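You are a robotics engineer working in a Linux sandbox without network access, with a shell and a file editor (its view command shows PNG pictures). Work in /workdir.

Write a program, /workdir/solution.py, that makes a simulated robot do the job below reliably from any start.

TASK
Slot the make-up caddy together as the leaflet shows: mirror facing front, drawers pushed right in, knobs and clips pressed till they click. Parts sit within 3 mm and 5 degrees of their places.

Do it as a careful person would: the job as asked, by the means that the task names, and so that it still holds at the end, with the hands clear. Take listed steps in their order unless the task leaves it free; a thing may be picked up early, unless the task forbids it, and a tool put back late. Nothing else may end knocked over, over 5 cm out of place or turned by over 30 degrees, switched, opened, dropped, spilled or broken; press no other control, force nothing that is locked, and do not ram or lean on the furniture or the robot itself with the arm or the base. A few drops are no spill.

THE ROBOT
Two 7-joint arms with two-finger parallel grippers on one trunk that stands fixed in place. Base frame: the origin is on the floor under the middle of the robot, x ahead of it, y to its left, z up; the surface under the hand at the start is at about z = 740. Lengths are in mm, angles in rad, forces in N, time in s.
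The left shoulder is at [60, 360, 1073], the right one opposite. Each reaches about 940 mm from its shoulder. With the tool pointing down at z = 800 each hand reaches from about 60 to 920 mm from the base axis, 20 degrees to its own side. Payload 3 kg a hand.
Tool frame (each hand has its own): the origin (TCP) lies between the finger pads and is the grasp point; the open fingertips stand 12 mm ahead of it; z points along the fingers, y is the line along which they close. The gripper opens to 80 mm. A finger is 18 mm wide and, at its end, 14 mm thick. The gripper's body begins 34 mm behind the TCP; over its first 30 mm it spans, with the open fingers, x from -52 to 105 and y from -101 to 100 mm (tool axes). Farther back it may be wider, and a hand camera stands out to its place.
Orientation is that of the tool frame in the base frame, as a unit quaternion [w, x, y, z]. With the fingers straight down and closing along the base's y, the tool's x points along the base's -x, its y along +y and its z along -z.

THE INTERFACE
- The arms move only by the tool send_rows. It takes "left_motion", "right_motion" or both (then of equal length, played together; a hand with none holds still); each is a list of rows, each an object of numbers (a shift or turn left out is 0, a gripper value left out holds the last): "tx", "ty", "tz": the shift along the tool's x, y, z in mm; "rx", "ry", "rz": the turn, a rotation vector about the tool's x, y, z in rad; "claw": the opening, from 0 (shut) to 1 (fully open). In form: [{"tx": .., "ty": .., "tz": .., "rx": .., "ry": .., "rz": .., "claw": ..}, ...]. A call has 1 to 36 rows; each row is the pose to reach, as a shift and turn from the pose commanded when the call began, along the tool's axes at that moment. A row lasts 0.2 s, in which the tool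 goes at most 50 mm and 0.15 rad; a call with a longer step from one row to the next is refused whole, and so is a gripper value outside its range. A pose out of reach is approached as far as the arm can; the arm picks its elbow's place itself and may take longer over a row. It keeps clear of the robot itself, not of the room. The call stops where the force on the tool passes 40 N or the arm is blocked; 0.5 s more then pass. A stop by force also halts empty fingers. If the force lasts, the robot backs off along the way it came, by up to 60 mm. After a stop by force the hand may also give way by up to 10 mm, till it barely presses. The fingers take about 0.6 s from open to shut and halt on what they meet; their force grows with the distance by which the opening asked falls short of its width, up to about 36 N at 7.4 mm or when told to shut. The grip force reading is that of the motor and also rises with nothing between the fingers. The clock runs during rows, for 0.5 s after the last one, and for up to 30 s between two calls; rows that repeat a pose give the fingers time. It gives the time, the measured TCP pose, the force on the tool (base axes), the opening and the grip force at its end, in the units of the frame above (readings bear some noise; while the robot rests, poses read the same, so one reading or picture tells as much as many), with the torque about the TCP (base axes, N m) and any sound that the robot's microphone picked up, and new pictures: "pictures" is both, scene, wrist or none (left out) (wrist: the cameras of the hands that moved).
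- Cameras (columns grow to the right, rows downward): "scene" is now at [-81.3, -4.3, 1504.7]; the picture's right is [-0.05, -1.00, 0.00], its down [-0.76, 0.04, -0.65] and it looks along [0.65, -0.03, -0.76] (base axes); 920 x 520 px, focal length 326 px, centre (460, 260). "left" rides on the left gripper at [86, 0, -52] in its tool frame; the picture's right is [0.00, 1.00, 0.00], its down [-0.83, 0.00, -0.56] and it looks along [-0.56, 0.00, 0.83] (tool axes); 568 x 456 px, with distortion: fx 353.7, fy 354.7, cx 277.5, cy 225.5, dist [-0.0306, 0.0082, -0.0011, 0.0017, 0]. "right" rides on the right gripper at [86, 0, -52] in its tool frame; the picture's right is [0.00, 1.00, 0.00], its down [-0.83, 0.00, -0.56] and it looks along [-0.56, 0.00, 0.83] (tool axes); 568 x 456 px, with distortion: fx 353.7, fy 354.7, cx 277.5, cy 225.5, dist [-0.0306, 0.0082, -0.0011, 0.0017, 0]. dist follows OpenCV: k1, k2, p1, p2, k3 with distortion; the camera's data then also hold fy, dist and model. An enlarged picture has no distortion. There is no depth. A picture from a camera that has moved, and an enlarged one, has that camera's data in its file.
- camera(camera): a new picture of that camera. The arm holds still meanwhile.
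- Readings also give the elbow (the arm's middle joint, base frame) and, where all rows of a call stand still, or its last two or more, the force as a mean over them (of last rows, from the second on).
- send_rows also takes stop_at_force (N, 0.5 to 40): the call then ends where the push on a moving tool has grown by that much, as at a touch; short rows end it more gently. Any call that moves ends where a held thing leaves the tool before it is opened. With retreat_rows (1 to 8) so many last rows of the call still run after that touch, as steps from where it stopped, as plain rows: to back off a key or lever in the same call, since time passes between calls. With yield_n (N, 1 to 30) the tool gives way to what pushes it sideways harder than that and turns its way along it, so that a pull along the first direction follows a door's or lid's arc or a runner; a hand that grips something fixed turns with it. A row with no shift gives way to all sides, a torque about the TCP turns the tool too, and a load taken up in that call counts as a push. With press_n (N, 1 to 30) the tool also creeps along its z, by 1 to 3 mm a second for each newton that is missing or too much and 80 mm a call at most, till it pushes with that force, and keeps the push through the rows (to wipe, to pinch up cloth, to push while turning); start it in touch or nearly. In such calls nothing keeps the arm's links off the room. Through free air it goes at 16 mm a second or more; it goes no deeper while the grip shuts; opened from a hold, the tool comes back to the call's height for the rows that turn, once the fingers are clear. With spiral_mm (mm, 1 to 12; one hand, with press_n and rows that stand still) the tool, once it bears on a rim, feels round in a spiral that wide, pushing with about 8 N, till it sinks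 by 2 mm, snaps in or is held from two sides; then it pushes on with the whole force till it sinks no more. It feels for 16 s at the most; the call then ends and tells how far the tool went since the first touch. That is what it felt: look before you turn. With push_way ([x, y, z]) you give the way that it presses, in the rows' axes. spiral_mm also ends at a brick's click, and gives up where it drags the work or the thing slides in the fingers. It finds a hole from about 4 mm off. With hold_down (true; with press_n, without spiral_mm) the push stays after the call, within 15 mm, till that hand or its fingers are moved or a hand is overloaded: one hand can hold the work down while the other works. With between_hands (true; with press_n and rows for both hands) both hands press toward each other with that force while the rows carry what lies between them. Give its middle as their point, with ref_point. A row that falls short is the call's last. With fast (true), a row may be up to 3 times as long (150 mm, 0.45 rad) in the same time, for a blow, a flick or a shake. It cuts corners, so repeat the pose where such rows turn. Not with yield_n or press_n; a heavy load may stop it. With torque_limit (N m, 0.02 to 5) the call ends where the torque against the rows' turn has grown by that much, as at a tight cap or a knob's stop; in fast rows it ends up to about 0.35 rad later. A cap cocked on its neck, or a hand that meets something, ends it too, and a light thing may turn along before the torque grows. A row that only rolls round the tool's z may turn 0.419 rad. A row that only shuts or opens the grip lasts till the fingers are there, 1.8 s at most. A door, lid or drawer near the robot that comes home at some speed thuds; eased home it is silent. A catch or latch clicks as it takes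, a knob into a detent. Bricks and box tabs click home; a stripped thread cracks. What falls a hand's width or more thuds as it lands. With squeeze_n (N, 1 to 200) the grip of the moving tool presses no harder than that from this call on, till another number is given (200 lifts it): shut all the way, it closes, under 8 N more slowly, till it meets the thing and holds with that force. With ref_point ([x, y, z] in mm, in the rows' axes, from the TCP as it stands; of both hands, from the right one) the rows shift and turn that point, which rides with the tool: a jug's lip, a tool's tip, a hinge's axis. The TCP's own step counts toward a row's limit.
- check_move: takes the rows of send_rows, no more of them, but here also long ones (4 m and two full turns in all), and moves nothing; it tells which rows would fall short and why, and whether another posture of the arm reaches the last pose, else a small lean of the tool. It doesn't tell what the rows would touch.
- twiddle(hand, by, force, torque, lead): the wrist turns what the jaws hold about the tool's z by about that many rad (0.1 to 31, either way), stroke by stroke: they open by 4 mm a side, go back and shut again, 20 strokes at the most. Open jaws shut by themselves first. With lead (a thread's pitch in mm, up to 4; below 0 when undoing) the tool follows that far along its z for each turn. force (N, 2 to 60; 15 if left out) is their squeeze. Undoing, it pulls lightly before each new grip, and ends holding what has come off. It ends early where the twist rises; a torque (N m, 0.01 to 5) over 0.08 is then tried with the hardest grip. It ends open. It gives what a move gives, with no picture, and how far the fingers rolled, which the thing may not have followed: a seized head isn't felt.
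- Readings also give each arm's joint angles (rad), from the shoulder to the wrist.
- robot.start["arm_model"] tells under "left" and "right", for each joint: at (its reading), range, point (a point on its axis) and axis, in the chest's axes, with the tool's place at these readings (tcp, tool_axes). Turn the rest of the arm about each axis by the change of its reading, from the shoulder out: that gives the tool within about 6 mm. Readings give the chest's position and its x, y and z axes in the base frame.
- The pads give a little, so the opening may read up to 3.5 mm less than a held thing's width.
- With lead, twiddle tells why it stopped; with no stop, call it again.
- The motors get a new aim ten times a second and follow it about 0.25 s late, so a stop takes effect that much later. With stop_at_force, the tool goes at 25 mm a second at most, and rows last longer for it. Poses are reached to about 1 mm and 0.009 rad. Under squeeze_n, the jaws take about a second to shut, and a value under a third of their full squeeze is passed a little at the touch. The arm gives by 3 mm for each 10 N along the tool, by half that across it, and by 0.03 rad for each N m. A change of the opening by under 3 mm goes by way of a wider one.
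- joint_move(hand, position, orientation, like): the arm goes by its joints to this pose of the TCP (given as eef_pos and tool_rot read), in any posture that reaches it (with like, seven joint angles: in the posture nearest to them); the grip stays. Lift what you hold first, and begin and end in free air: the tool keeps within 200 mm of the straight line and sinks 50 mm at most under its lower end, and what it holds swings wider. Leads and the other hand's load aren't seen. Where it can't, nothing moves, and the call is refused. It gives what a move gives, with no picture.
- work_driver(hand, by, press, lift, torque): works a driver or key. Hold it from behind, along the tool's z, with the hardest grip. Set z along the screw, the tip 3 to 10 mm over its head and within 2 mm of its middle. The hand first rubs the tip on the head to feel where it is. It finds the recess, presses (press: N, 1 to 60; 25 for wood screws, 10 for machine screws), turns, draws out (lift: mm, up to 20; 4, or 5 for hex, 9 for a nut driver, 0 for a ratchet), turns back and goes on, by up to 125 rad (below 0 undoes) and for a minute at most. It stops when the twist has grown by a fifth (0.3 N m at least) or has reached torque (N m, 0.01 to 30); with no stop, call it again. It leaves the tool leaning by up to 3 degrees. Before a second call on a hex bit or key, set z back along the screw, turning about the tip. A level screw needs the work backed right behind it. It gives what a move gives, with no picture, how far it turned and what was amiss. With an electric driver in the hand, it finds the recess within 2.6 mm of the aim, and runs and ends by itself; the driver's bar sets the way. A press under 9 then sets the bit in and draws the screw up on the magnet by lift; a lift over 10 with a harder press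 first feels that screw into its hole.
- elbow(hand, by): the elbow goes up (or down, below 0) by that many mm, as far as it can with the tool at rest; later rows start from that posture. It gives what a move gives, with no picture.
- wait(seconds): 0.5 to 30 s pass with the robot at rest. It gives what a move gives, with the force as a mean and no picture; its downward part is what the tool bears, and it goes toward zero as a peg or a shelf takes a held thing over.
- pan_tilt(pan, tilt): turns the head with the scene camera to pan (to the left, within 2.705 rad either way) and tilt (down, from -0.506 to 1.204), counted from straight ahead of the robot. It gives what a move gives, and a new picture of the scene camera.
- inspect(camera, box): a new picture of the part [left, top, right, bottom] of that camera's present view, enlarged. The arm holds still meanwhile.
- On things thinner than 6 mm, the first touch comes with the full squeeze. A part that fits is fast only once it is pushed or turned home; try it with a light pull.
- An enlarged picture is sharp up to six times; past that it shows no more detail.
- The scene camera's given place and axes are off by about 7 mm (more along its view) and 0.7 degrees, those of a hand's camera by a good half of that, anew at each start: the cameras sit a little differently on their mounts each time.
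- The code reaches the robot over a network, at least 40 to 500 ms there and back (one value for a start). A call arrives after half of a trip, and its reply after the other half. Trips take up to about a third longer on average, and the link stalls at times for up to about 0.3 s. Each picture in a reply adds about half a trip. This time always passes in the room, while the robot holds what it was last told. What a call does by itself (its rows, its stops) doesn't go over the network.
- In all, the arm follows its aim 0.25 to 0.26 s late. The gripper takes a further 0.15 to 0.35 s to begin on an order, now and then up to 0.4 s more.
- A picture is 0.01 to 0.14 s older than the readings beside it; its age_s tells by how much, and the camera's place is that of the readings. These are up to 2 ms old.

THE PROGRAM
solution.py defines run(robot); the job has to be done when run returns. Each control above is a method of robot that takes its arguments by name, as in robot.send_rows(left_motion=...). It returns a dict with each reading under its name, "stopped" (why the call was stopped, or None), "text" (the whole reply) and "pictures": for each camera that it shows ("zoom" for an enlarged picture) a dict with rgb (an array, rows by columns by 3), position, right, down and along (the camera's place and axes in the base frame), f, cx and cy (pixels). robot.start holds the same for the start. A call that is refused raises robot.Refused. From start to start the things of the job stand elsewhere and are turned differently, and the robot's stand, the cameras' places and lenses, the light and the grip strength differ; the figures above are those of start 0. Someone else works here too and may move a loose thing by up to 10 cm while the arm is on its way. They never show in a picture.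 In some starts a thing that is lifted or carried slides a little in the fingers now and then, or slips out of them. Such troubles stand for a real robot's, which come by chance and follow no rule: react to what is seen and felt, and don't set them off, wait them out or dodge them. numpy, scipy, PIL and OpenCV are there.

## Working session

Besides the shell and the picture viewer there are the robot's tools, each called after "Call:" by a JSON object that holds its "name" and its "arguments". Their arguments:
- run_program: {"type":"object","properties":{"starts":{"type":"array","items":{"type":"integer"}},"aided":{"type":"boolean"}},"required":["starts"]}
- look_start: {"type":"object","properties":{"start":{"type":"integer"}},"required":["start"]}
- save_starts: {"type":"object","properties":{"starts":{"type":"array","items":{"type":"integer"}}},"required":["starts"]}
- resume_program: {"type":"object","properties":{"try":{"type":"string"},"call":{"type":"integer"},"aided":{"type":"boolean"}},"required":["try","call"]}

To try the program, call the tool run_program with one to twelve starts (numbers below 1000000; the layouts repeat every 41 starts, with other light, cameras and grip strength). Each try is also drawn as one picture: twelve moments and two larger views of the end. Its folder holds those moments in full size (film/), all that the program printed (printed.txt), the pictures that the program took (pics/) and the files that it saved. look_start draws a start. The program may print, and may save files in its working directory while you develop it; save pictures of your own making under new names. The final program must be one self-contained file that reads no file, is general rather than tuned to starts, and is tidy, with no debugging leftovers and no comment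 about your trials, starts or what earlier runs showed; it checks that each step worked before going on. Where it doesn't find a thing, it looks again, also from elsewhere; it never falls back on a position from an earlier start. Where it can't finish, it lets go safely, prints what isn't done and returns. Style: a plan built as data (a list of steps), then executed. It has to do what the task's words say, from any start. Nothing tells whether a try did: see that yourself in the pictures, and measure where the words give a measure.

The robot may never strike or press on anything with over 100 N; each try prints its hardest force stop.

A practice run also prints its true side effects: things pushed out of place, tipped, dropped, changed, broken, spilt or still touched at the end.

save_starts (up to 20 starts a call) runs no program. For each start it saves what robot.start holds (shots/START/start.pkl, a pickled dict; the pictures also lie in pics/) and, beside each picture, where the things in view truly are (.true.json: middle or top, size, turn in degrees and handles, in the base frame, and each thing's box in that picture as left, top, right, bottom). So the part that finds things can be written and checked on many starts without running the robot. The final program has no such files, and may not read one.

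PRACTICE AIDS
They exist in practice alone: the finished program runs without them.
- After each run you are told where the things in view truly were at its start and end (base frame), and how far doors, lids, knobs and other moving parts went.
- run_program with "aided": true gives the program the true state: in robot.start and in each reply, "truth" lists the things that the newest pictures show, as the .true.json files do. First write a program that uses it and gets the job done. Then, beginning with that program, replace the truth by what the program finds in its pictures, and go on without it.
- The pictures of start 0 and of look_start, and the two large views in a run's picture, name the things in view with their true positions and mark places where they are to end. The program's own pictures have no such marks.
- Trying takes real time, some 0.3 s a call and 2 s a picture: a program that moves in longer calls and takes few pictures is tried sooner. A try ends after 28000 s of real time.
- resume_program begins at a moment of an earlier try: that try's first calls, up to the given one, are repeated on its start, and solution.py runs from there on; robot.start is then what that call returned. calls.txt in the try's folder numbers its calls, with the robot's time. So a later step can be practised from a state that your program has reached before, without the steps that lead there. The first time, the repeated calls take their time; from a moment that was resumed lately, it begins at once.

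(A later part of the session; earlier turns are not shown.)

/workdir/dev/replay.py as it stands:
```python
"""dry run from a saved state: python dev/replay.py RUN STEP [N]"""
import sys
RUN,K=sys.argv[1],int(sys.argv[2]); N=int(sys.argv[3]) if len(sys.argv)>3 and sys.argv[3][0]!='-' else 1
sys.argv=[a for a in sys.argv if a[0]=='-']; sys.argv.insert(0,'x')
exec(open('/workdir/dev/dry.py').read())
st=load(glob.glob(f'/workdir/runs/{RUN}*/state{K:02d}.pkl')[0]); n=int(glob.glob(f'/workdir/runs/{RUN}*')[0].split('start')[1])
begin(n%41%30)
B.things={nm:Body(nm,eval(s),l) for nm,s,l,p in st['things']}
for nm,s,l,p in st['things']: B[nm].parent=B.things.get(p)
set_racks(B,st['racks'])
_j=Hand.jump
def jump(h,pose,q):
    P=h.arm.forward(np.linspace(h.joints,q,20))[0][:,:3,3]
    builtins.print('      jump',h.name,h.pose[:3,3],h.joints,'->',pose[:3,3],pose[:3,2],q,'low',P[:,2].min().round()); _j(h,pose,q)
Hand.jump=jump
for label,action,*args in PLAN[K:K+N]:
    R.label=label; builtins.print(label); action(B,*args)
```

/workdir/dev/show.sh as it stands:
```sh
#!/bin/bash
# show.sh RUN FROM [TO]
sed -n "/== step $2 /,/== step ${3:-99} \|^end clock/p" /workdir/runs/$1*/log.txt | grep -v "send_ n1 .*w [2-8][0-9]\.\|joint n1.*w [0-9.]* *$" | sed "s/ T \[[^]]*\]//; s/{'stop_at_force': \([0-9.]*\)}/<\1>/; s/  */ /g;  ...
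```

View /workdir/start0/pics/000_scene.png

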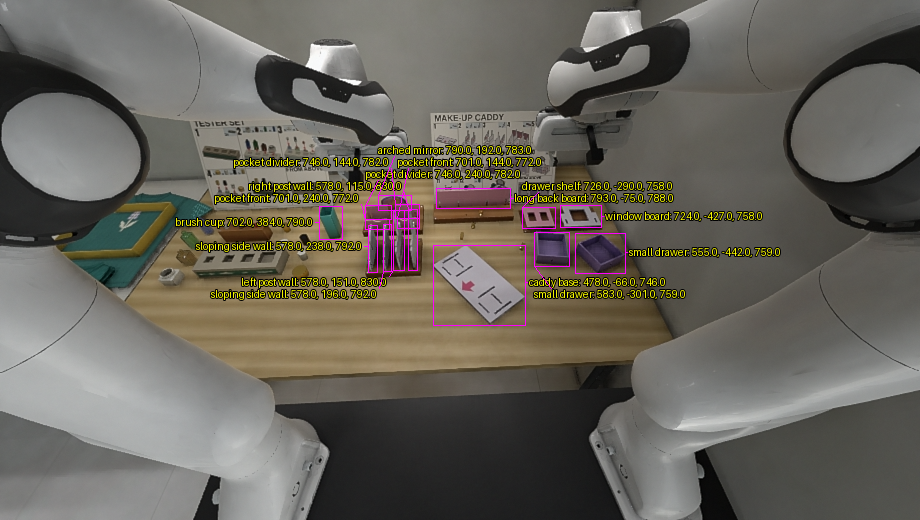

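```bash
cd /workdir && W=190 dev/show.sh 022_start1/../022_start1 17 18 2>/dev/null | head -5; sed -n "/== step 17 /,/== step 18 /p" runs/022_start1/log.txt | cut -c1-200 | tail -24; echo; sed -n "/== step 20 /,/== step 21 /p" runs/022_start1/log.txt | cut -c1-200 | tail -32; echo; sed -n "/== step 20 /,/== step 21 /p" runs/022_start6/log.txt | cut -c1-200 | head -50
```

```text
== step 17 lower knob calls 459 clock 811 real 983
 grasp 1.0s -0.9 right lower knob [ 0. 3.44 18.91] z [-0. -0.57 -0.82] x [ 0. 0.82 -0.57] turn 150 lean 0
 grasp 1.0s -6.2 right upper knob [ 0. 4.85 17.53] z [-0. -0.81 -0.59] x [-0. -0.59 0.81] turn 150 lean 0
 grasp 1.2s -0.9 right lower knob [ 0. 3.44 18.91] z [-0. -0.57 -0.82] x [ 0. 0.82 -0.57] turn 150 lean 0
 f132 0.1s | lower knob [ 0.35 0.46 -0.07 -0.13 -0.49 -0.33] sup 0.94 n 85
#481 864.7 l send_ n9 [-128.6    0.    74.5]   -> [490.5  53.7 796.2] F [-0.1  0.2 -0.5] T [-0.02  0.01  0.01] w 79.6  
#482 866.2 l send_ n1 [0 0 0] 0.0  -> [490.5  53.6 796.3] F [ 0.2  0.8 -0.9] T [0.02 0.   0.02] w 0.0  
#483 868.2 l send_ n6 [-0. -0. 40.]   -> [489.8  19.2 776.2] F [-0.2 -0.7 -0.2] T [-0.01 -0.01  0.01] w 0.0  
#484 871.6 l send_ n16 [ 7.6  0.  13. ]  {'stop_at_force': 2} -> [489.4   7.5 776.9] F [0.8 0.8 0.2] T [0.03 0.02 0.02] w 0.0 STOP stopped in row 14 (left hand): force stopped in row 14 (left hand)=th
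#485 872.6 r send_ n2 [-0.5 -0.1  0.8]   -> [ 486.2 -144.2  774.3] F [ 0.2  0.1 -0.1] T [ 0.01  0.01 -0.01] w 12.6  
#486 873.6 r send_ n2 [ 0.3 -0.4  0. ]   -> [ 484.9 -143.2  774.7] F [-0.2  1.1 -0.4] T [0.02 0.02 0.  ] w 12.6  
#487 874.5 r send_ n2 [-0.2  0.3 -0.3]   -> [ 484.9 -143.2  774.7] F [-0.2 -0.6  0.3] T [ 0.   -0.01  0.01] w 12.6  
#488 875.5 r send_ n2 [-0.2  0.3 -0.3]   -> [ 485.4 -144.2  774.8] F [-0.9 -1.1 -0.7] T [ 0.02 -0.03  0.01] w 12.6  
#489 878.9 r send_ n14 [14.6 -0.  19.3]  {'stop_at_force': 20} -> [ 486.8 -125.8  775.3] F [ -0.3 -12.1  -1.6] T [-0.05  0.02 -0.04] w 12.6  heard=snap
#490 880.5 r send_ n5 [-3.1  0.8 -5.1]   -> [ 487.3 -128.1  775.7] F [-1.  -4.7 -1.1] T [0.04 0.02 0.01] w 12.5  
#491 882.0 l send_ n5 [ -7.1  -0.8 -11.8]   -> [491.1  21.4 776.8] F [-0.4 -0.8 -0.4] T [-0.01 -0.01 -0.03] w 0.0  
#492 883.6 l send_ n5 [  0.   0. -60.]   -> [491.4  73.3 807.1] F [0.4 0.3 0.3] T [ 0.01  0.03 -0.03] w 0.0  
#493 884.8 r send_ n1 [0 0 0] 0.325  -> [ 487.2 -126.4  775.9] F [-0.5 -0.1 -0.3] T [ 0.   -0.02  0.  ] w 26.6  
#494 886.6 r send_ n6 [  0.   0. -25.]   -> [ 487.2 -145.9  791.3] F [-0.6  0.7 -0.4] T [-0.01  0.05 -0.03] w 26.6  
#495 888.0 r send_ n4 [  0.  -0. -45.]   -> [ 485.4 -181.8  818.4] F [0.4 0.5 0. ] T [ 0.03  0.02 -0.03] w 26.6  
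#496 889.5 r send_ n1 [0 0 0] 1.0  -> [ 485.5 -181.7  818.5] F [-0.3  0.2 -0.5] T [-0.02 -0.01 -0.01] w 79.8  
#497 892.7 l send_ n8 [119.6  -0.3 -69.3]   -> [492.3  73.4 945.4] F [ 0.   0.6 -0.5] T [-0.01  0.03 -0.03] w 0.0  
#498 897.8 l joint n1 [0 0 0]   -> [ 628.8 -111.2  945.2] F [-0.3  0.2  0.3] T [-0.03 -0.02  0.02] w 0.0  
#499 899.0 l send_ n3 [ 9.8 -0.  26.2]   -> [ 629.8 -110.9  917.2] F [-0.6 -0.2 -0.6] T [-0.04  0.   -0.03] w 0.0  
#500 900.5 l send_ n1 [0 0 0] 1.0  -> [ 629.9 -110.9  917.3] F [ 0.5 -0.4 -0.5] T [ 0.02 -0.01  0.02] w 79.6  
  f137 4.4s track base [ 1.12 -0.4   0.2   0.08  0.14  0.36] sup 0.64
  f138 0.9s track lower knob [-0.78 -0.5  -0.77 -0.11  0.01  0.19] sup 0.78
  PLACED lower knob [ 1.42 -0.18  1.39 -0.1   0.19  0.05] [2.01 0.23]
== step 18 upper knob calls 503 clock 900 real 1076

  grasp 1.0s -1.1 right right clip [ 0.   0.  15.5] z [ 0.  0. -1.] x [-0. -1. -0.] turn 0 lean 0
#576 1057.6 l joint n1 [0 0 0]   -> [ 339.5  389.8 1139.9] F [-0.4 -0.1  0.1] T [ 0.01 -0.03 -0.02] w 80.0  
#577 1059.9 r joint n1 [0 0 0]   -> [ 746.5 -162.1  825.6] F [0.8 0.4 0. ] T [-0.01 -0.02  0.01] w 79.4  
#578 1061.0 r send_ n1 [0 0 0] 0.625  -> [ 746.3 -162.4  825.2] F [-0.1  0.3 -0.6] T [ 0.   -0.06  0.02] w 49.8  
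  f154 0.5s | right clip [ 0.27  0.27 -1.03  2.08  2.78  5.61] sup 0.94 n 48
#580 1062.3 r send_ n1 [0 0 0] 0.4625  -> [ 746.3 -162.4  825.1] F [0.4 0.9 0.7] T [ 0.01 -0.04  0.  ] w 37.5  
#581 1063.7 r send_ n4 [ 2.  -0.2 49.1]   -> [ 748.9 -163.7  775.8] F [0.  0.8 0.1] T [0.   0.01 0.  ] w 37.5  
#582 1065.8 r send_ n7 [-0. -0. 22.]  {'stop_at_force': 8} -> [ 747.5 -162.7  754.2] F [ 0.7  0.4 -0.3] T [ 0.04 -0.01 -0.02] w 37.5  
#583 1067.0 r send_ n1 [0 0 0] 0.0  -> [ 747.6 -162.8  754.3] F [-0.1  0.5  0. ] T [-0.02 -0.01  0.04] w 24.4  
#584 1069.1 r send_ n8 [ -1.6  -0.3 -28. ]  {'stop_at_force': 12} -> [ 747.1 -161.8  782.6] F [-0.3  0.1 -0.1] T [-0.03  0.   -0.01] w 24.4  
#585 1071.1 r joint n1 [0 0 0]   -> [536.1 -30.7 970. ] F [ 0.   0.6 -0.5] T [-0.04 -0.02 -0.01] w 24.4  
#586 1073.6 l joint n1 [0 0 0]   -> [ 371.6  107.1 1116.8] F [-0.2  0.1  0.2] T [0.02 0.03 0.01] w 80.0  
  f155 5.7s track base [ 1.48 -0.11 -0.5   0.05 -0.1   0.07] sup 0.71
  f156 0.3s track right clip [ 0.37  0.15 -0.98 -0.21  6.12  0.16] sup 0.82
  sight: mates off [ 0.04 -0.14 -0.32] in hand [ 0.78  0.29 -0.73 -0.27  6.66  0.21]
#590 1083.3 r send_ n12 [ 0.5 -0.1 35.5]  {'stop_at_force': 6} -> [536.6 -30.6 934.3] F [0.4 0.7 0.4] T [-0.01  0.01  0.  ] w 24.4  
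  f157 4.8s track base [ 0.04 -0.35  0.23 -0.1  -0.09  0.08] sup 0.74
  f158 0.2s track right clip [-0.58 -0.   -0.08 -0.07 -1.4  -0.06] sup 0.77
  sight: mates off [ 0.1  -0.17 -0.32] in hand [ 0.62  0.28 -0.53 -0.37  4.86  0.11]
#594 1090.9 r send_ n3 [-0.  -0.  -0.5]   -> [537.3 -30.7 935. ] F [ 0.1 -0.1  0.1] T [ 0.01  0.02 -0.02] w 24.4  
#595 1091.9 r send_ n2 [-0.1 -0.1  0.2]   -> [537.3 -30.6 933.8] F [-0.7  0.1  0.4] T [-0.03 -0.02  0.03] w 24.4  
#596 1092.9 r send_ n2 [-0.2 -0.  -0.4]   -> [537.3 -30.4 934.3] F [ 0.4  0.6 -0.2] T [0.01 0.   0.02] w 24.4  
#597 1095.9 r send_ n12 [ 1.9  0.1 21.9]  {'stop_at_force': 20} -> [538.3 -30.3 918.5] F [ 0.4 -2.4 10.2] T [-0.02 -0.08  0.  ] w 24.4  heard=snap
#598 1097.2 r send_ n4 [ 0.7 -0.3 -5.9]   -> [538.5 -30.3 918.5] F [ 0.6 -0.2  1.1] T [-0.03 -0.05  0.  ] w 24.4  
#599 1098.7 r send_ n1 [0 0 0] 0.4625  -> [538.1 -30.4 918.9] F [-0.2 -0.2 -0.6] T [ 0.01  0.   -0.01] w 37.5  
#600 1100.5 r send_ n6 [  0.   0. -25.]   -> [539.6 -30.7 943.8] F [0.5 0.  0.4] T [ 0.01  0.01 -0.03] w 37.5  
#601 1101.9 r send_ n4 [ -0.  -0. -45.]   -> [542.1 -30.4 988.9] F [-0.1  0.6  0.3] T [0.02 0.02 0.01] w 37.5  
#602 1103.5 r send_ n1 [0 0 0] 1.0  -> [542.2 -30.3 988.9] F [ 0.5  0.  -0.6] T [-0.01  0.    0.  ] w 80.0  
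  f159 5.4s track base [ 0.07  0.09  0.13  0.06 -0.01  0.01] sup 0.69
  f160 0.1s track right clip [-1.06 -0.38 -0.48  0.26  0.68 -0.12] sup 0.80
  PLACED right clip [ 0.48 -0.22 -0.92  0.38  0.17 -0.09] [1.07 0.43]
== step 21 left clip calls 605 clock 1104 real 1327

== step 20 right clip calls 600 clock 1192 real 1376
  grasp 1.3s -1.1 right right clip [ 0.   0.  15.5] z [ 0.  0. -1.] x [-0. -1. -0.] turn 0 lean 0
  grasp 0.3s -inf left right clip None
  grasp 0.6s -3.0 right left clip [ 0.   0.  15.5] z [-0.   -0.26 -0.97] x [ 0.    0.97 -0.26] turn 180 lean 0
  grasp 0.4s -4.1 left left clip [ 0.   0.  15.5] z [ 0.    0.5  -0.87] x [0.   0.87 0.5 ] turn 0 lean 0
  grasp 1.3s -1.1 right right clip [ 0.   0.  15.5] z [ 0.  0. -1.] x [-0. -1. -0.] turn 0 lean 0
#601 1201.5 l joint n1 [0 0 0]   -> [ 339.4  390.8 1139.8] F [-0.5 -0.1  0. ] T [ 0.   -0.03 -0.01] w 79.8  
#602 1203.1 r joint n1 [0 0 0]   -> [ 690.  -189.3  825.2] F [ 0.3  0.3 -0.6] T [ 0.01 -0.03  0.03] w 80.0  
#603 1204.4 r send_ n1 [0 0 0] 0.625  -> [ 689.9 -189.4  824.9] F [-0.6 -0.1  0.1] T [-0.01  0.01 -0.02] w 50.6  
  f156 0.1s | right clip [-1.78  0.66 -0.71  3.24  1.96  3.96] sup 0.85 n 48
#605 1206.1 r send_ n1 [0 0 0] 0.4625  -> [ 689.9 -189.4  824.9] F [ 0.2  0.6 -0.9] T [ 0.03 -0.01  0.03] w 36.9  
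#606 1207.5 r send_ n4 [ 0.5  1.2 48.8]   -> [ 689.1 -189.9  776.3] F [-0.3 -0.2  1. ] T [ 0.02  0.02 -0.02] w 36.9  
#607 1209.6 r send_ n7 [ 0.  0. 22.]  {'stop_at_force': 8} -> [ 688.  -189.5  755.3] F [0.3 0.  0.5] T [-0.01  0.02  0.02] w 36.9  
#608 1210.8 r send_ n1 [0 0 0] 0.0  -> [ 688.  -189.5  755.3] F [ 0.   0.3 -0.7] T [-0.02 -0.03 -0.02] w 24.4  
#609 1213.3 r send_ n9 [ -1.8  -0.2 -27.9]  {'stop_at_force': 12} -> [ 687.9 -189.1  782.7] F [-0.6 -0.5 -0.1] T [ 0.   -0.01 -0.03] w 24.4  
#610 1215.0 r joint n1 [0 0 0]   -> [535.2 -33.4 969.7] F [ 0.1 -0.1  0.1] T [0.03 0.01 0.  ] w 24.4  
#611 1219.1 l joint n1 [0 0 0]   -> [ 664.7   78.8 1031. ] F [-0.1  0.8  0.6] T [0.02 0.   0.01] w 79.8  
  f157 6.5s track base [ 0.28 -0.54 -0.32 -0.07 -0.07 -0.14] sup 0.73
  f158 0.4s track right clip [ 0.98 -0.03 -1.17 -0.06 -3.03  0.09] sup 0.75
  sight: mates off [0.21 1.02 0.05] in hand [ 1.58 -0.04 -1.56 -0.05 -3.41  0.1 ]
#615 1227.5 r send_ n10 [-1.2 -0.5 36. ]  {'stop_at_force': 6} -> [533.9 -32.2 932.3] F [0.1 0.4 0.6] T [0.01 0.   0.04] w 24.4  
  f159 6.4s track base [ 0.4  -0.37  0.16 -0.04 -0.02  0.12] sup 0.69
  f160 0.1s track right clip [ 0.56  0.09 -0.06  0.09  0.33 -0.02] sup 0.86
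  sight: mates off [ 0.11  0.82 -0.12] in hand [ 1.89  0.19 -1.41  0.03 -3.1   0.1 ]
#619 1233.8 r send_ n2 [-0.1 -0.2 -0.2]   -> [533.5 -32.1 932.7] F [0.4 0.6 0. ] T [-0.02  0.04  0.04] w 24.4  
#620 1237.1 r send_ n13 [-1.2 -0.  22. ]  {'stop_at_force': 20} -> [535.1 -31.9 918.2] F [ 0.6 -1.1 12.7] T [-0.04  0.02 -0.04] w 24.4  
#621 1238.7 r send_ n5 [-0.2 -0.   4. ]  {'stop_at_force': 8} -> [535.6 -31.3 918. ] F [-0.8 -3.1 19.1] T [-0.03  0.06 -0.04] w 24.4  
#622 1240.6 r send_ n6 [-0.3  0.   4. ]  {'stop_at_force': 8} -> [536.1 -31.6 918.5] F [-0.6 -0.5  2.2] T [-0.01  0.02 -0.02] w 24.4 STOP stopped in row 6 (right hand): force stopped in row 6 (right h
#623 1242.5 r send_ n5 [-0.3  0.   4. ]  {'stop_at_force': 8} -> [536.8 -31.4 918.5] F [-1.4 -0.9  2.8] T [0.03 0.07 0.  ] w 24.4 STOP stopped in row 5 (right hand): force stopped in row 5 (right hand
#624 1244.1 r send_ n5 [ -2.    0.7 -15. ]   -> [534.  -31.4 931.7] F [ 0.4 -0.6  0.8] T [ 0.01 -0.03  0.02] w 24.4  
  f161 6.9s track base [ 0.58  0.06  0.36 -0.04  0.14 -0.05] sup 0.72
  f162 0.2s track right clip [ 0.05  0.34 -0.2   0.07 -0.81 -0.05] sup 0.86
  sight: mates off [ 0.88  0.77 -0.22] in hand [ 1.87  0.6  -1.48  0.11 -4.04  0.04]
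#628 1253.1 r send_ n2 [ 1.6 -0.7  0.1]   -> [536.  -31.6 932.4] F [-0.1  0.7  0.4] T [-0.02  0.    0.  ] w 24.4  
#629 1254.1 r send_ n2 [-0.3 -0.1 -0.5]   -> [535.1 -31.5 933.6] F [-0.7  0.   0. ] T [-0.02  0.01 -0.02] w 24.4  
#630 1255.2 r send_ n2 [0.2 0.  0.2]   -> [535.2 -31.5 933.4] F [-0.3 -0.3 -0.4] T [-0.01 -0.01 -0.03] w 24.4  
#631 1256.3 r send_ n2 [0.1 0.  0.1]   -> [535.2 -31.5 933.5] F [-1.  -1.   0.6] T [ 0.   -0.03 -0.01] w 24.4  
#632 1259.5 r send_ n13 [-1.4 -0.1 22.1]  {'stop_at_force': 20} -> [536.6 -30.7 918.2] F [-0.7 -2.6 14.2] T [-0.04  0.08 -0.04] w 24.4  
#633 1261.4 r send_ n6 [-0.3 -0.   4. ]  {'stop_at_force': 8} -> [537.2 -30.6 918.6] F [-1.  -1.1  3.3] T [-0.02  0.02 -0.02] w 24.4 STOP stopped in row 6 (right hand): force stopped in row 6 (right h
#634 1263.2 r send_ n5 [-0.3  0.   4. ]  {'stop_at_force': 8} -> [538.  -30.2 918.7] F [-0.9 -1.1  1.8] T [-0.05  0.03  0.02] w 24.4 STOP stopped in row 5 (right hand): force stopped in row 5 (right h
#635 1265.0 r send_ n6 [-0.3  0.   4. ]  {'stop_at_force': 8} -> [539.  -30.4 918.4] F [-2.9 -1.6  7.6] T [ 0.    0.06 -0.02] w 24.4  
#636 1266.8 r send_ n6 [ -1.2   1.2 -18.8]   -> [536.1 -32.2 933.1] F [-0.1 -0.3  0.2] T [ 0.    0.01 -0.01] w 24.4  
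  f163 4.3s track base [-0.01 -0.05  0.08 -0.08 -0.03 -0.02] sup 0.77
  f164 0.0s track right clip [-0.44  0.02  0.37  0.04  0.34  0.  ] sup 0.81
  sight: mates off [ 0.63  0.67 -0.28] in hand [ 1.28  0.71 -0.99  0.15 -3.72  0.05]
#640 1274.1 r send_ n2 [ 0.4 -0.3 -0.4]   -> [536.1 -32.2 932.9] F [ 0.4 -0.2  0.8] T [-0.01  0.02  0.01] w 24.4  
#641 1275.2 r send_ n2 [-0.2 -0.5 -0.5]   -> [535.2 -31.2 933.2] F [ 0.3  0.5 -0.5] T [0.02 0.03 0.  ] w 24.4  
#642 1276.2 r send_ n2 [ 0.3 -0.  -0.3]   -> [535.1 -31.3 934.1] F [ 0.4  0.1 -0.8] T [ 0.   -0.01  0.  ] w 24.4  
#643 1279.3 r send_ n12 [-1.4 -0.1 22. ]  {'stop_at_force': 20} -> [536.5 -30.4 918.2] F [ 0.3 -2.  12.2] T [-0.03  0.06  0.01] w 24.4  
#644 1281.1 r send_ n5 [-0.3 -0.   4. ]  {'stop_at_force': 8} -> [536.8 -30.  918.6] F [-0.4 -0.9  3.1] T [ 0.    0.01 -0.03] w 24.4 STOP stopped in row 5 (right hand): force stopped in row 5 (right h
```

```bash
cd /workdir && grep -n "left the tool" runs/022*/log.txt | cut -c1-260; sed -n "/== step 21 /,/== step 22 /p" runs/022_start6/log.txt | cut -c1-220 | head -30; grep -n "met something" -B3 runs/022_start8/log.txt | cut -c1-200 | head -40
```

```text
runs/022_start10/log.txt:275:#192 395.6 l joint n1 [0 0 0]   -> [ 612.1  200.7 1040.8] F [0.  0.  1.1] T [-0.02 -0.08  0.03] w 0.0 STOP stopped (left hand): the held thing left the tool stopped (left hand)=the held thing left the tool; the commanded pose is no
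runs/022_start3/log.txt:187:#140 294.2 l send_ n22 [-49.   -0.2  85.3]  {'stop_at_force': 6} -> [598.5 -54.9 840.2] F [ 0.7 -0.6 -0.2] T [ 0.   -0.01  0.01] w 0.3 STOP stopped in row 22 (left hand): the held thing left the tool stopped in row 22 (left hand)=th
runs/022_start4/log.txt:418:#332 627.4 r send_ n11 [   9.9   -0.  -192.5]   -> [ 691.3 -368.8  925.6] F [-0.1  0.4  2. ] T [-0.03 -0.03  0.01] w 0.2 STOP stopped in row 8 (right hand): the held thing left the tool stopped in row 8 (right hand)=the held thing l
runs/022_start5/log.txt:338:#261 522.1 l joint n1 [0 0 0]   -> [ 631.7  -22.3 1022.5] F [-0.4 -1.   0.1] T [0.06 0.01 0.01] w 0.1 STOP stopped (left hand): the held thing left the tool heard=thud stopped (left hand)=the held thing left the tool; the commanded 
runs/022_start5/log.txt:475:#374 753.3 r joint n1 [0 0 0]   -> [ 587.1 -211.   989.5] F [-0.9  3.1  1.5] T [-0.29 -0.12  0.02] w 0.2 STOP stopped (right hand): the held thing left the tool heard=thud stopped (right hand)=the held thing left the tool; the comma
runs/022_start6/log.txt:958:#775 1549.7 r send_ n9 [ -8.    0.  -26.8]  {'stop_at_force': 12} -> [408.9 279.8 755.7] F [ 0.   0.2 -0.6] T [-0.01  0.   -0.01] w 25.0 STOP stopped in row 2 (right hand): the held thing left the tool stops so far=1, the hardest at
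== step 21 left clip calls 765 clock 1523 real 1861
  grasp 0.5s -3.1 right left clip [ 0.   0.  15.5] z [ 0.    0.26 -0.97] x [-0.   -0.97 -0.26] turn 0 lean 0
  grasp 0.2s -4.3 left left clip [ 0.   0.  15.5] z [-0.   -0.26 -0.97] x [-0.   -0.97  0.26] turn 180 lean 0
  grasp 0.5s -3.1 right left clip [ 0.   0.  15.5] z [ 0.    0.26 -0.97] x [-0.   -0.97 -0.26] turn 0 lean 0
#766 1535.7 l joint n1 [0 0 0]   -> [ 339.9  390.1 1140.2] F [ 0.  -0.4  0.2] T [ 0.04  0.   -0.03] w 79.8  
#767 1538.8 r joint n1 [0 0 0]   -> [415.7 263.6 944.7] F [0.5 1.2 0.5] T [-0.01 -0.03  0.  ] w 79.8  
#768 1541.1 r send_ n8 [ 31.2  -0.1 118.1]   -> [417.6 263.1 823.7] F [0.1 0.6 1. ] T [-0.03 -0.01  0.04] w 79.8  
#769 1542.3 r send_ n1 [0 0 0] 0.625  -> [417.1 262.8 823.4] F [-0.7 -0.7  0.2] T [ 0.   -0.01  0.02] w 50.2  
  f190 0.2s | left clip [-1.47  0.5  -1.3   1.77  0.5   0.37] sup 0.98 n 48
#771 1544.1 r send_ n1 [0 0 0] 0.4625  -> [417.  262.9 823.4] F [-1.   0.2 -0.1] T [ 0.   -0.04 -0.01] w 37.0  
#772 1545.5 r send_ n4 [ 0.5  1.2 49.4]   -> [409.8 273.9 773.5] F [-0.3  0.  -1. ] T [-0.03  0.01 -0.02] w 37.0  
#773 1547.6 r send_ n7 [ 0.  0. 22.]  {'stop_at_force': 8} -> [410.2 280.3 754.3] F [0.8 0.7 1.6] T [-0.02  0.   -0.03] w 37.0  
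#774 1548.7 r send_ n1 [0 0 0] 0.0  -> [408.8 280.2 754.3] F [-1.  -0.2  2.2] T [0.01 0.   0.02] w 24.7 STOP stopped in row 1 (right hand): the force on the tool passed its limit at 40 N (the readings are from after the 
#775 1549.7 r send_ n9 [ -8.    0.  -26.8]  {'stop_at_force': 12} -> [408.9 279.8 755.7] F [ 0.   0.2 -0.6] T [-0.01  0.   -0.01] w 25.0 STOP stopped in row 2 (right hand): the held thing left the tool stops so far=1, th
#776 1550.8 r send_ n2 [-0.  0.  0.]   -> [408.9 279.8 755.7] F [ 0.7  0.4 -0.3] T [ 0.01  0.01 -0.01] w 25.0  stops so far=1, the hardest at 40 N
#777 1551.8 r send_ n1 [0 0 0] 0.4625  -> [408.9 279.8 755.7] F [-0.9  0.5 -0.4] T [-0.02  0.02  0.  ] w 37.1  stops so far=1, the hardest at 40 N
#778 1553.7 r send_ n6 [  0.   0. -25.]   -> [410.8 272.6 779.3] F [ 0.  -0.1 -0.3] T [ 0.    0.01 -0.01] w 37.1  stops so far=1, the hardest at 40 N
#779 1555.1 r send_ n4 [  0.   0. -45.]   -> [414.  259.9 822.9] F [-0.3  0.8  0.6] T [0.   0.02 0.  ] w 37.1  stops so far=1, the hardest at 40 N
TROUBLE the left clip is stuck
#780 1557.4 l send_ n8 [ -0.2  -0.  -30.2]  {'stop_at_force': 8} -> [ 339.8  389.6 1169.1] F [-1.   1.  -0.3] T [0.01 0.02 0.02] w 79.8  stops so far=1, the hardest at 40 N
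#781 1559.6 r send_ n8 [  0.5   0.2 -30.2]  {'stop_at_force': 8} -> [416.3 252.3 852.2] F [-0.8 -0.2 -0.9] T [0. 0. 0.] w 37.1  stops so far=1, the hardest at 40 N
#782 1560.6 l joint n1 [0 0 0]   -> [ 339.9  389.6 1140.3] F [-0.6  0.  -0.6] T [ 0.01 -0.01 -0.03] w 79.8  stops so far=1, the hardest at 40 N
#783 1564.1 r joint n1 [0 0 0]   -> [ 340.  -390.1 1139.7] F [-0.2 -0.3  0.5] T [0.   0.03 0.  ] w 37.1  stops so far=1, the hardest at 40 N
#784 1567.1 l joint n1 [0 0 0]   -> [397.4 -86.7 957.1] F [ 0.3 -0.4  0. ] T [-0.01  0.02 -0.02] w 79.8  stops so far=1, the hardest at 40 N
  f191 1.8s track base [-0.64 -0.02  0.43  0.04 -0.07 -0.18] sup 0.72
== step 21 left clip calls 785 clock 1567 real 1884
  grasp 0.2s -0.8 right left clip [ 0.   0.  15.5] z [ 0.  0. -1.] x [-0. -1. -0.] turn 0 lean 0
  grasp 0.2s -3.2 left left clip [ 0.   0.  15.5] z [-0.   -0.26 -0.97] x [-0.   -0.97  0.26] turn 180 lean 0
  grasp 0.2s -0.8 right left clip [ 0.   0.  15.5] z [ 0.  0. -1.] x [-0. -1. -0.] turn 0 lean 0
#786 1572.5 l joint n1 [0 0 0]   -> [ 339.8  390.  1140.1] F [-0.3 -0.2  0.2] T [ 0.    0.03 -0.02] w 79.8  stops so far=1, the hardest at 40 N
326-#221 477.0 l send_ n1 [0 0 0] 0.0  -> [701.  134.1 801.4] F [ 0.7 -0.2  0.5] T [-0.02  0.04  0.04] w 4.1  
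327-#222 479.6 l send_ n9 [ -0.    0.1 -28. ]  {'stop_at_force': 12} -> [701.  133.6 829.5] F [-0.2 -0.5  0.4] T [-0.01  0.    0.  ] w 4.1  
328-#223 482.0 l send_ n7 [  -0.7    0.5 -116.1]   -> [702.9 132.1 948.4] F [ 0.4 -0.2  0.4] T [ 0.    0.   -0.07] w 4.1  
329:TROUBLE the left hand met something on its way
--
374-#260 547.2 l send_ n1 [0 0 0] 0.0  -> [701.3 249.8 801.9] F [-0.1 -0.5  0. ] T [0.03 0.02 0.01] w 4.5  
375-#261 549.8 l send_ n9 [ -0.   -0.1 -28. ]  {'stop_at_force': 12} -> [700.9 249.9 829.1] F [0.2 0.3 0.4] T [ 0.   -0.01 -0.02] w 4.5  
376-#262 553.0 l send_ n10 [   0.2   -0.7 -160.8]   -> [700.8 253.3 989.8] F [ 0.3  0.1 -0.2] T [-0.02 -0.02  0.02] w 4.5  
377:TROUBLE the left hand met something on its way
--
538-#394 838.0 r send_ n20 [ 328.8   -0.2 -189.5]   -> [ 483.8 -189.3 1216.2] F [0.7 0.9 0.2] T [-0.01  0.01  0.01] w 79.9  
539-#395 843.1 r joint n1 [0 0 0]   -> [ 689.5 -431.9 1214.8] F [-0.1  0.  -1. ] T [0.01 0.03 0.  ] w 79.9  
540-#396 848.1 r send_ n21 [ -1.2  -0.5 380.7]   -> [ 691.  -431.7  837.2] F [0.4 0.3 0. ] T [0.   0.01 0.02] w 79.9  
541:TROUBLE the right hand met something on its way
--
564-#416 899.6 r send_ n23 [   0.7   -0.2 -422.5]   -> [ 689.3 -431.4 1214.1] F [ 0.   0.5 -0.5] T [ 0.01 -0.02  0.01] w 20.9  
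565-#417 902.0 r joint n1 [0 0 0]   -> [ 486.5 -111.7 1214.7] F [-0.3  1.   0.3] T [ 0.04 -0.02  0.  ] w 20.9  
566-#418 905.8 r send_ n15 [-91.1   1.  250.4]   -> [ 490.  -110.8  946.8] F [ 0.  -0.9  0. ] T [-0.01  0.01  0.04] w 20.9  
567:TROUBLE the right hand met something on its way
--
702-#529 1132.5 r send_ n6 [-53.   -0.4 -74.5]   -> [ 745.3 -102.2  899.7] F [ 0.2 -0.5  0.6] T [-0.05 -0.03 -0.03] w 12.6  
703-#530 1137.7 r joint n1 [0 0 0]   -> [ 484.3 -171.5  899.8] F [-0.8  0.4  0.1] T [0.   0.   0.01] w 12.6  
704-#531 1140.1 r send_ n8 [-104.6   -0.2   72.5]   -> [ 485.3 -169.9  770.2] F [ 0.1 -0.6  0.1] T [ 0.04 -0.01 -0.02] w 12.6  
705:TROUBLE the right hand met something on its way
--
886-    self.travel(hand, self.parking(hand))
887-    ~~~~~~~~~~~^^^^^^^^^^^^^^^^^^^^^^^^^^
888-  File "solution.py", line 1135, in travel
889:    raise Trouble(f'the {hand.name} hand met something on its way')
890:<run_path>.Trouble: the left hand met something on its way
```

```bash
cd /workdir && for s in 3 4 5 10; do grep -n "TROUBLE.*slipped" -B6 runs/022_start$s/log.txt | cut -c1-230; echo; done; cat runs/022_start8/printed.txt | tail -12
```

```text
182-#136 282.8 l send_ n6 [-49.2   0.1  85.1]   -> [597.9 -55.3 935.7] F [-0.7 -0.3 -0.2] T [ 0.03 -0.04 -0.01] w 4.5  
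183-#137 287.5 r joint n1 [0 0 0]   -> [ 720.8 -187.7  902.6] F [ 0.3  0.4 -0.3] T [0.   0.05 0.  ] w 79.7  
184-  f046 0.1s track base [-0.05 -0.53  0.17  0.02  0.12 -0.01] sup 0.89
185-  f047 0.1s track right side wall [ 0.46  0.11 -0.25 -0.03 -0.37 -0.29] sup 0.90
186-  sight: mates off [0. 0. 0.] in hand [ 0.46  0.1  -0.11 -0.07 -0.28 -0.31]
187-#140 294.2 l send_ n22 [-49.   -0.2  85.3]  {'stop_at_force': 6} -> [598.5 -54.9 840.2] F [ 0.7 -0.6 -0.2] T [ 0.   -0.01  0.01] w 0.3 STOP stopped in row 22 (left hand): the held thing left the tool stopped in row 22 (left ha
188:TROUBLE the right side wall slipped out of the fingers

413-#327 616.2 r send_ n7 [ 0.  0. 22.]  {'stop_at_force': 8} -> [ 691.2 -370.1  769.6] F [ 1.  -0.6 -0.2] T [-0.01 -0.01  0.  ] w 37.8  
414-#328 617.5 r send_ n1 [0 0 0] 0.0  -> [ 691.1 -370.1  769.7] F [-0.9  0.9  0.4] T [-0.02 -0.05  0.  ] w 24.2  
415-#329 620.0 r send_ n9 [  1.4   0.  -28. ]  {'stop_at_force': 12} -> [ 691.4 -369.3  797.4] F [-0.1 -0.2  0.2] T [0.   0.02 0.01] w 24.2  
416-#330 621.8 l send_ n5 [-22.2   0.9 -59.4]   -> [375.4 -94.4 944.3] F [-0.3  0.1 -0.3] T [ 0.03 -0.01 -0.02] w 80.0  
417-#331 624.8 l joint n1 [0 0 0]   -> [ 339.6  390.  1140. ] F [-0.4 -1.6 -0.8] T [0.   0.02 0.  ] w 80.0  
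418-#332 627.4 r send_ n11 [   9.9   -0.  -192.5]   -> [ 691.3 -368.8  925.6] F [-0.1  0.4  2. ] T [-0.03 -0.03  0.01] w 0.2 STOP stopped in row 8 (right hand): the held thing left the tool stopped in row 8 (right hand)=the held t
419:TROUBLE the shelf slipped out of the fingers

333-#256 507.5 l send_ n4 [ 0.   0.2 48.1]   -> [745.5  84.6 837.9] F [-0.1 -0.7 -0.1] T [-0.01  0.02  0.02] w 16.7  
334-#257 509.7 l send_ n7 [-0.  0. 22.]  {'stop_at_force': 8} -> [745.8  93.3 817.4] F [ 0.7 -0.5  0.2] T [-0.01  0.02  0.02] w 16.7  
335-#258 511.0 l send_ n1 [0 0 0] 0.0  -> [745.8  93.2 817.5] F [ 0.  -0.9  0.3] T [ 0.04 -0.01  0.  ] w 4.3  
336-#259 513.3 l send_ n8 [ -9.6  -0.1 -26.3]  {'stop_at_force': 12} -> [746.   92.3 845.5] F [ 0.2  0.2 -0.4] T [-0.02 -0.02  0.01] w 4.3  
337-#260 516.7 l send_ n11 [ -64.4   -0.5 -177.8]   -> [ 745.7   91.8 1035.9] F [-1.   0.1 -0.6] T [-0.01  0.01 -0.02] w 4.3  
338-#261 522.1 l joint n1 [0 0 0]   -> [ 631.7  -22.3 1022.5] F [-0.4 -1.   0.1] T [0.06 0.01 0.01] w 0.1 STOP stopped (left hand): the held thing left the tool heard=thud stopped (left hand)=the held thing left the tool; the comm
339:TROUBLE the right divider slipped out of the fingers
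--
470-#369 741.6 r send_ n7 [ 0. -0. 22.]  {'stop_at_force': 8} -> [ 684.  -477.   764.7] F [ 0.5 -1.   0. ] T [ 0.02  0.   -0.01] w 33.9  
471-#370 743.2 r send_ n1 [0 0 0] 0.0  -> [ 684.  -477.   764.7] F [-0.2 -0.5  0.6] T [0.01 0.01 0.  ] w 21.3  
472-#371 745.7 r send_ n9 [ -0.   -0.1 -28. ]  {'stop_at_force': 12} -> [ 685.1 -476.8  793.3] F [0.5 0.1 0.2] T [ 0.06 -0.01 -0.02] w 21.3  
473-#372 748.3 l joint n1 [0 0 0]   -> [ 339.9  390.2 1139.4] F [ 0.4 -0.1  0.4] T [ 0.04 -0.01  0.01] w 79.6  
474-#373 751.4 r send_ n11 [  -0.4    0.4 -196.7]   -> [ 684.6 -476.2  989.8] F [-0.1  0.6  0.4] T [0.   0.03 0.01] w 21.3  
475-#374 753.3 r joint n1 [0 0 0]   -> [ 587.1 -211.   989.5] F [-0.9  3.1  1.5] T [-0.29 -0.12  0.02] w 0.2 STOP stopped (right hand): the held thing left the tool heard=thud stopped (right hand)=the held thing left the tool; the
476:TROUBLE the window board slipped out of the fingers

267-#186 385.1 l send_ n1 [0 0 0] 0.2125  -> [650.4 196.1 889. ] F [0.2 0.3 1.1] T [-0.02  0.03  0.  ] w 17.0  
268-#187 386.4 l send_ n4 [-0.8 -0.2 47.9]   -> [626.8 195.9 846.8] F [ 0.7 -1.2 -0.6] T [0.02 0.   0.02] w 17.0  
269-#188 388.4 l send_ n7 [ 0.  0. 22.]  {'stop_at_force': 8} -> [616.  196.3 828. ] F [-0.6 -0.1 -0.7] T [0.01 0.01 0.  ] w 17.0  
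270-#189 389.6 l send_ n1 [0 0 0] 0.0  -> [616.  196.4 828.1] F [ 0.   0.7 -0.6] T [ 0.   -0.01  0.04] w 4.5  
271-#190 391.8 l send_ n8 [ 14.   -0.  -24.2]  {'stop_at_force': 12} -> [615.4 196.2 855.4] F [-0.2  0.2  0.8] T [-0.01 -0.01 -0.05] w 4.5  
272-#191 394.6 l send_ n10 [  90.3    0.1 -154.4]   -> [ 614.8  196.2 1035.4] F [-0.8  0.8  0.2] T [ 0.01 -0.01 -0.03] w 0.0  heard=thud
273:TROUBLE the right side wall slipped out of the fingers

    try: _run(tap)
         ~~~~^^^^^
  File "solution.py", line 2044, in run
    bench.park(hand)
    ~~~~~~~~~~^^^^^^
  File "solution.py", line 1143, in park
    self.travel(hand, self.parking(hand))
    ~~~~~~~~~~~^^^^^^^^^^^^^^^^^^^^^^^^^^
  File "solution.py", line 1135, in travel
    raise Trouble(f'the {hand.name} hand met something on its way')
<run_path>.Trouble: the left hand met something on its way
```

```bash
cd /workdir && sed -n "/== step 22 /,/TROUBLE/p" runs/022_start11/log.txt | sed "s/ T \[[^]]*\]//" | cut -c1-180; python dev/replay.py 022_start12 15 -n 2>&1 | cut -c1-400 | tail -12
```

```text
== step 22 cup calls 676 clock 1262 real 1440
  grasp 0.2s -2.1 left cup [ -7.    0.  100.5] z [ 0.57  0.   -0.82] x [ 0.82 -0.    0.57] turn 0 lean 0
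  grasp 0.2s -2.1 left cup [ -7.    0.  100.5] z [ 0.57  0.   -0.82] x [ 0.82 -0.    0.57] turn 0 lean 0
#677 1268.5 l joint n1 [0 0 0]   -> [472.  301.  897.6] F [-0.5  0.  -0.5] w 79.6  
#678 1269.6 l send_ n1 [0 0 0] 0.625  -> [472.1 300.9 897.6] F [-0.9 -0.1  0. ] w 49.6  
  f172 0.2s | cup [-0.93 -0.53 -0.25  0.09  0.38  0.48] sup 0.74 n 128
#680 1271.4 l send_ n4 [-0.1 -0.6 48.4]   -> [447.1 313.1 856.9] F [ 0.5 -0.6  0.7] w 49.6  
#681 1273.4 l send_ n7 [-0. -0. 22.]  {'stop_at_force': 8} -> [435.2 319.5 839.1] F [-0.1  0.1  0.2] w 49.6  
#682 1275.1 l send_ n1 [0 0 0] 0.0  -> [435.2 319.3 839.1] F [ 0.5 -0.2 -0.7] w 37.6  
#683 1277.2 l send_ n8 [ 16.    0.5 -23. ]  {'stop_at_force': 12} -> [436.7 319.3 868.2] F [ 0.6 -0.4 -1. ] w 37.6  
#684 1280.3 r joint n1 [0 0 0]   -> [ 339.9 -390.3 1140.2] F [0.3 0.1 0.3] w 80.0  
#685 1283.5 l send_ n12 [ 121.1    3.8 -174.6]   -> [ 437.1  319.6 1081.4] F [0.  0.  0.5] w 37.6  
#686 1286.2 l joint n1 [0 0 0]   -> [ 393.3  -26.8 1080. ] F [ 0.2 -0.8 -0.2] w 37.6  
#687 1287.5 l send_ n4 [-27.8  -0.   39.7]   -> [ 392.   -26.6 1032.1] F [-0.9  0.6 -0.5] w 37.6  
#688 1291.4 r joint n1 [0 0 0]   -> [ 431.8 -182.7  977.8] F [-0.4  0.   0.2] w 80.0  
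  f173 3.0s track base [ 0.38  0.16  0.04  0.02 -0.14 -0.23] sup 0.73
  f174 0.6s track cup [-0.03  0.26 -1.74 -0.16  0.65 -0.33] sup 0.75
  sight: mates off [0. 0. 0.] in hand [-0.17  0.28 -1.93 -0.3   0.63 -0.41]
#691 1300.6 l send_ n20 [-47.   -0.7  73.1]  {'stop_at_force': 6} -> [397.4 -25.6 943.8] F [ 0.3 -0.6 -0.2] w 37.6  
  f175 4.2s track base [-0.01 -0.23 -0.04  0.01 -0.1   0.07] sup 0.74
  f176 1.0s track cup [-0.33 -0.08  0.4   0.11 -0.14 -0.09] sup 0.78
  sight: mates off [0. 0. 0.] in hand [-0.61  0.15 -2.11 -0.07  0.06 -0.43]
#694 1307.7 l send_ n2 [-0.   0.6  0.2]   -> [397.  -26.5 944.5] F [ 0.4 -0.9 -0.6] w 37.6  
#695 1309.7 l send_ n36 [-37.7   0.3  57.7]  {'stop_at_force': 5} -> [398.  -27.  934.2] F [-0.2 -0.1 -0.6] w 37.6 STOP stopped in row 7 (left hand): force stopped in row 7 (left h
#696 1317.5 l send_ n36 [-39.1   0.4  56.3]  {'stop_at_force': 5} -> [398.  -25.3 868. ] F [ 0.  -0.2 -1.1] w 37.6  
#697 1320.1 l send_ n10 [-10.    0.1  14.5]  {'stop_at_force': 5} -> [398.4 -26.4 851.1] F [-0.3 -0.1  3.7] w 37.6  
#698 1321.2 l send_ n3 [ 1.7 -0.6 -2.5]   -> [397.1 -25.4 852. ] F [1.2 0.4 0.1] w 37.6  
#699 1322.4 l send_ n1 [0 0 0] 0.625  -> [397.3 -25.1 852. ] F [ 0.  -0.5  0.4] w 49.5  
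#700 1324.2 l send_ n6 [  0.  -0. -25.]   -> [382.6 -24.7 872.3] F [ 0.1  0.5 -0.3] w 49.5  
#701 1325.6 l send_ n4 [  0.  -0. -45.]   -> [355.8 -24.3 910.3] F [ 0.2 -0.1 -0.2] w 49.5  
#702 1326.7 l send_ n1 [0 0 0] 1.0  -> [355.9 -24.5 910.3] F [ 0.7 -0.4  0. ] w 79.3  
  f177 7.7s track base [ 0.42  0.14 -0.07 -0.16 -0.02 -0.13] sup 0.70
  f178 1.7s track cup [ 0.06 -0.05 -1.91 -0.37  0.26  0.16] sup 0.70
  PLACED cup [-3.83 -0.82  0.55 -0.92  0.45  0.13] [3.48 1.03]
  f179 6.2s track base [ 0.09 -0.17 -0.05 -0.07 -0.    0.  ] sup 0.72
  f180 0.7s track cup [-0.06  0.05  0.11  0.02 -0.01 -0.04] sup 0.69
  PLACED cup [-3.88 -0.75  0.66 -0.9   0.44  0.09] [3.56 1.  ]
  f181 3.9s track base [ 0.03 -0.07 -0.   -0.03 -0.    0.  ] sup 0.72
  f182 0.6s track cup [ 0.33  0.03  0.26  0.09  0.08 -0.03] sup 0.73
  PLACED cup [-3.62 -0.64  0.92 -0.8   0.52  0.06] [3.3  0.96]
TROUBLE the cup does not sit right
== step 22 cup calls 714 clock 1356 real 1542
#715 1359.9 l send_ n3 [  0.4   0.2 -33.7]   -> [574.4 -21.4 988.8] F [ 0.1  0.4 -0.6] w 79.3  
#716 1362.3 l joint n1 [0 0 0]   -> [418.2  36.1 989.8] F [-0.2 -0.7  0.6] w 79.3  
#717 1363.2 l send_ n2 [-0.1 -0.  18.1]   -> [418.   37.2 969.7] F [0.2 0.3 0.3] w 79.3  
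#719 1365.8 r joint n1 [0 0 0]   -> [ 388.1 -118.2  973.4] F [-0.6 -0.1 -0.4] w 80.0  
  f184 4.1s track base [-1.29 -0.68 -0.68 -0.07 -0.03  0.02] sup 0.71
  f185 0.0s track cup [ 0.25  0.36  0.79  0.4  -0.08 -0.09] sup 0.82
  PLACED cup [-3.29  0.06  1.71 -0.4   0.44 -0.03] [3.4  0.59]
  f186 4.9s track base [ 0.    0.09 -0.25 -0.05 -0.01  0.03] sup 0.69
  f187 0.1s track cup [0.06 0.16 0.07 0.23 0.01 0.06] sup 0.83
  PLACED cup [-3.24  0.42  1.78 -0.17  0.44  0.03] [3.41 0.48]
  f188 5.0s track base [ 0.02  0.01 -0.07 -0.02 -0.02 -0.01] sup 0.69
  f189 0.1s track cup [0.01 0.12 0.14 0.16 0.02 0.02] sup 0.84
  PLACED cup [-3.25  0.69  1.92 -0.01  0.47  0.05] [3.5  0.47]
TROUBLE the cup does not sit right
== step 22 cup calls 731 clock 1393 real 1579
#732 1396.7 l send_ n3 [  0.2   0.7 -34.1]   -> [573.  -23.4 989.2] F [ 0.4 -0.3 -0.5] w 79.3  
#733 1398.5 l joint n1 [0 0 0]   -> [438.6  28.7 990.1] F [0.4 0.8 0.2] w 79.3  
#734 1399.5 l send_ n2 [-0.1 -0.  17.2]   -> [438.8  28.2 972.5] F [ 0.2 -0.1  0. ] w 79.3  
#736 1402.0 r joint n1 [0 0 0]   -> [ 388.4 -118.   974.3] F [-0.3  0.6  0.5] w 80.0  
  f191 3.6s track base [-0.52 -0.01 -0.51  0.01 -0.02 -0.02] sup 0.70
  f192 0.0s track cup [-0.23 -0.18 -0.82 -0.11 -0.   -0.06] sup 0.84
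  PLACED cup [-3.48  0.42  1.1  -0.12  0.46 -0.01] [3.31 0.48]
  f193 5.2s track base [-0.04  0.02 -0.08  0.    0.    0.01] sup 0.71
  f194 0.1s track cup [-0.04 -0.15  0.   -0.1  -0.02  0.05] sup 0.84
  PLACED cup [-3.5   0.19  1.11 -0.22  0.44  0.04] [3.32 0.5 ]
  f195 4.1s track base [-0.01  0.02 -0.03 -0.    0.01  0.  ] sup 0.70
  f196 0.1s track cup [-0.   -0.04  0.01 -0.01  0.   -0.02] sup 0.84
  PLACED cup [-3.5   0.14  1.12 -0.23  0.45  0.02] [3.33 0.5 ]
TROUBLE the cup does not sit right
== step 22 cup calls 748 clock 1428 real 1615
#749 1431.2 l send_ n3 [  0.3   0.5 -33.7]   -> [574.3 -23.  989.8] F [ 0.1 -0.5 -0.7] w 79.3  
#750 1433.5 l joint n1 [0 0 0]   -> [417.8  36.5 989.8] F [ 0.7  0.2 -0.7] w 79.3  
#751 1434.5 l send_ n2 [-0.1 -0.  17.8]   -> [418.2  36.8 971.7] F [-0.1  0.3 -0.2] w 79.3  
#753 1436.9 r joint n1 [0 0 0]   -> [ 388.  -118.1  973.3] F [ 0.3 -0.3 -0.6] w 80.0  
  f198 2.9s track base [-0.65 -0.39 -0.63  0.05 -0.08  0.06] sup 0.69
  f199 0.0s track cup [ 0.17  0.32  0.42 -0.01 -0.06  0.01] sup 0.83
  PLACED cup [-3.29  0.45  1.53 -0.24  0.39  0.02] [3.39 0.46]
  f200 3.3s track base [ 0.03  0.15 -0.19 -0.   -0.04  0.01] sup 0.70
  f201 0.0s track cup [-0.01 -0.03  0.14  0.11  0.04  0.03] sup 0.84
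  PLACED cup [-3.33  0.51  1.68 -0.13  0.43  0.05] [3.45 0.45]
  f202 2.9s track base [ 0.05  0.01  0.03  0.   -0.    0.  ] sup 0.69
  f203 0.0s track cup [-0.01  0.04 -0.04  0.07 -0.01  0.05] sup 0.84
  PLACED cup [-3.33  0.61  1.64 -0.05  0.42  0.1 ] [3.45 0.44]
TROUBLE the cup does not sit right
  File "/workdir/src/80_set.py", line 232, in mount
    take(bench, hand, part, job.grasps, job.path(base.pose))
    ~~~~^^^^^^^^^^^^^^^^^^^^^^^^^^^^^^^^^^^^^^^^^^^^^^^^^^^^
  File "/workdir/src/70_take.py", line 99, in take
    grip(bench, hand, part, grasps, later)
    ~~~~^^^^^^^^^^^^^^^^^^^^^^^^^^^^^^^^^^
  File "/workdir/src/70_take.py", line 75, in grip
    bench.travel(hand, backed(grasp.seat(part) @ grasp.pose, 70))
    ~~~~~~~~~~~~^^^^^^^^^^^^^^^^^^^^^^^^^^^^^^^^^^^^^^^^^^^^^^^^^
  File "/workdir/src/50_bench.py", line 94, in travel
    raise Trouble(f'there is no free way for the {hand.name} hand')
Trouble: there is no free way for the right hand
```

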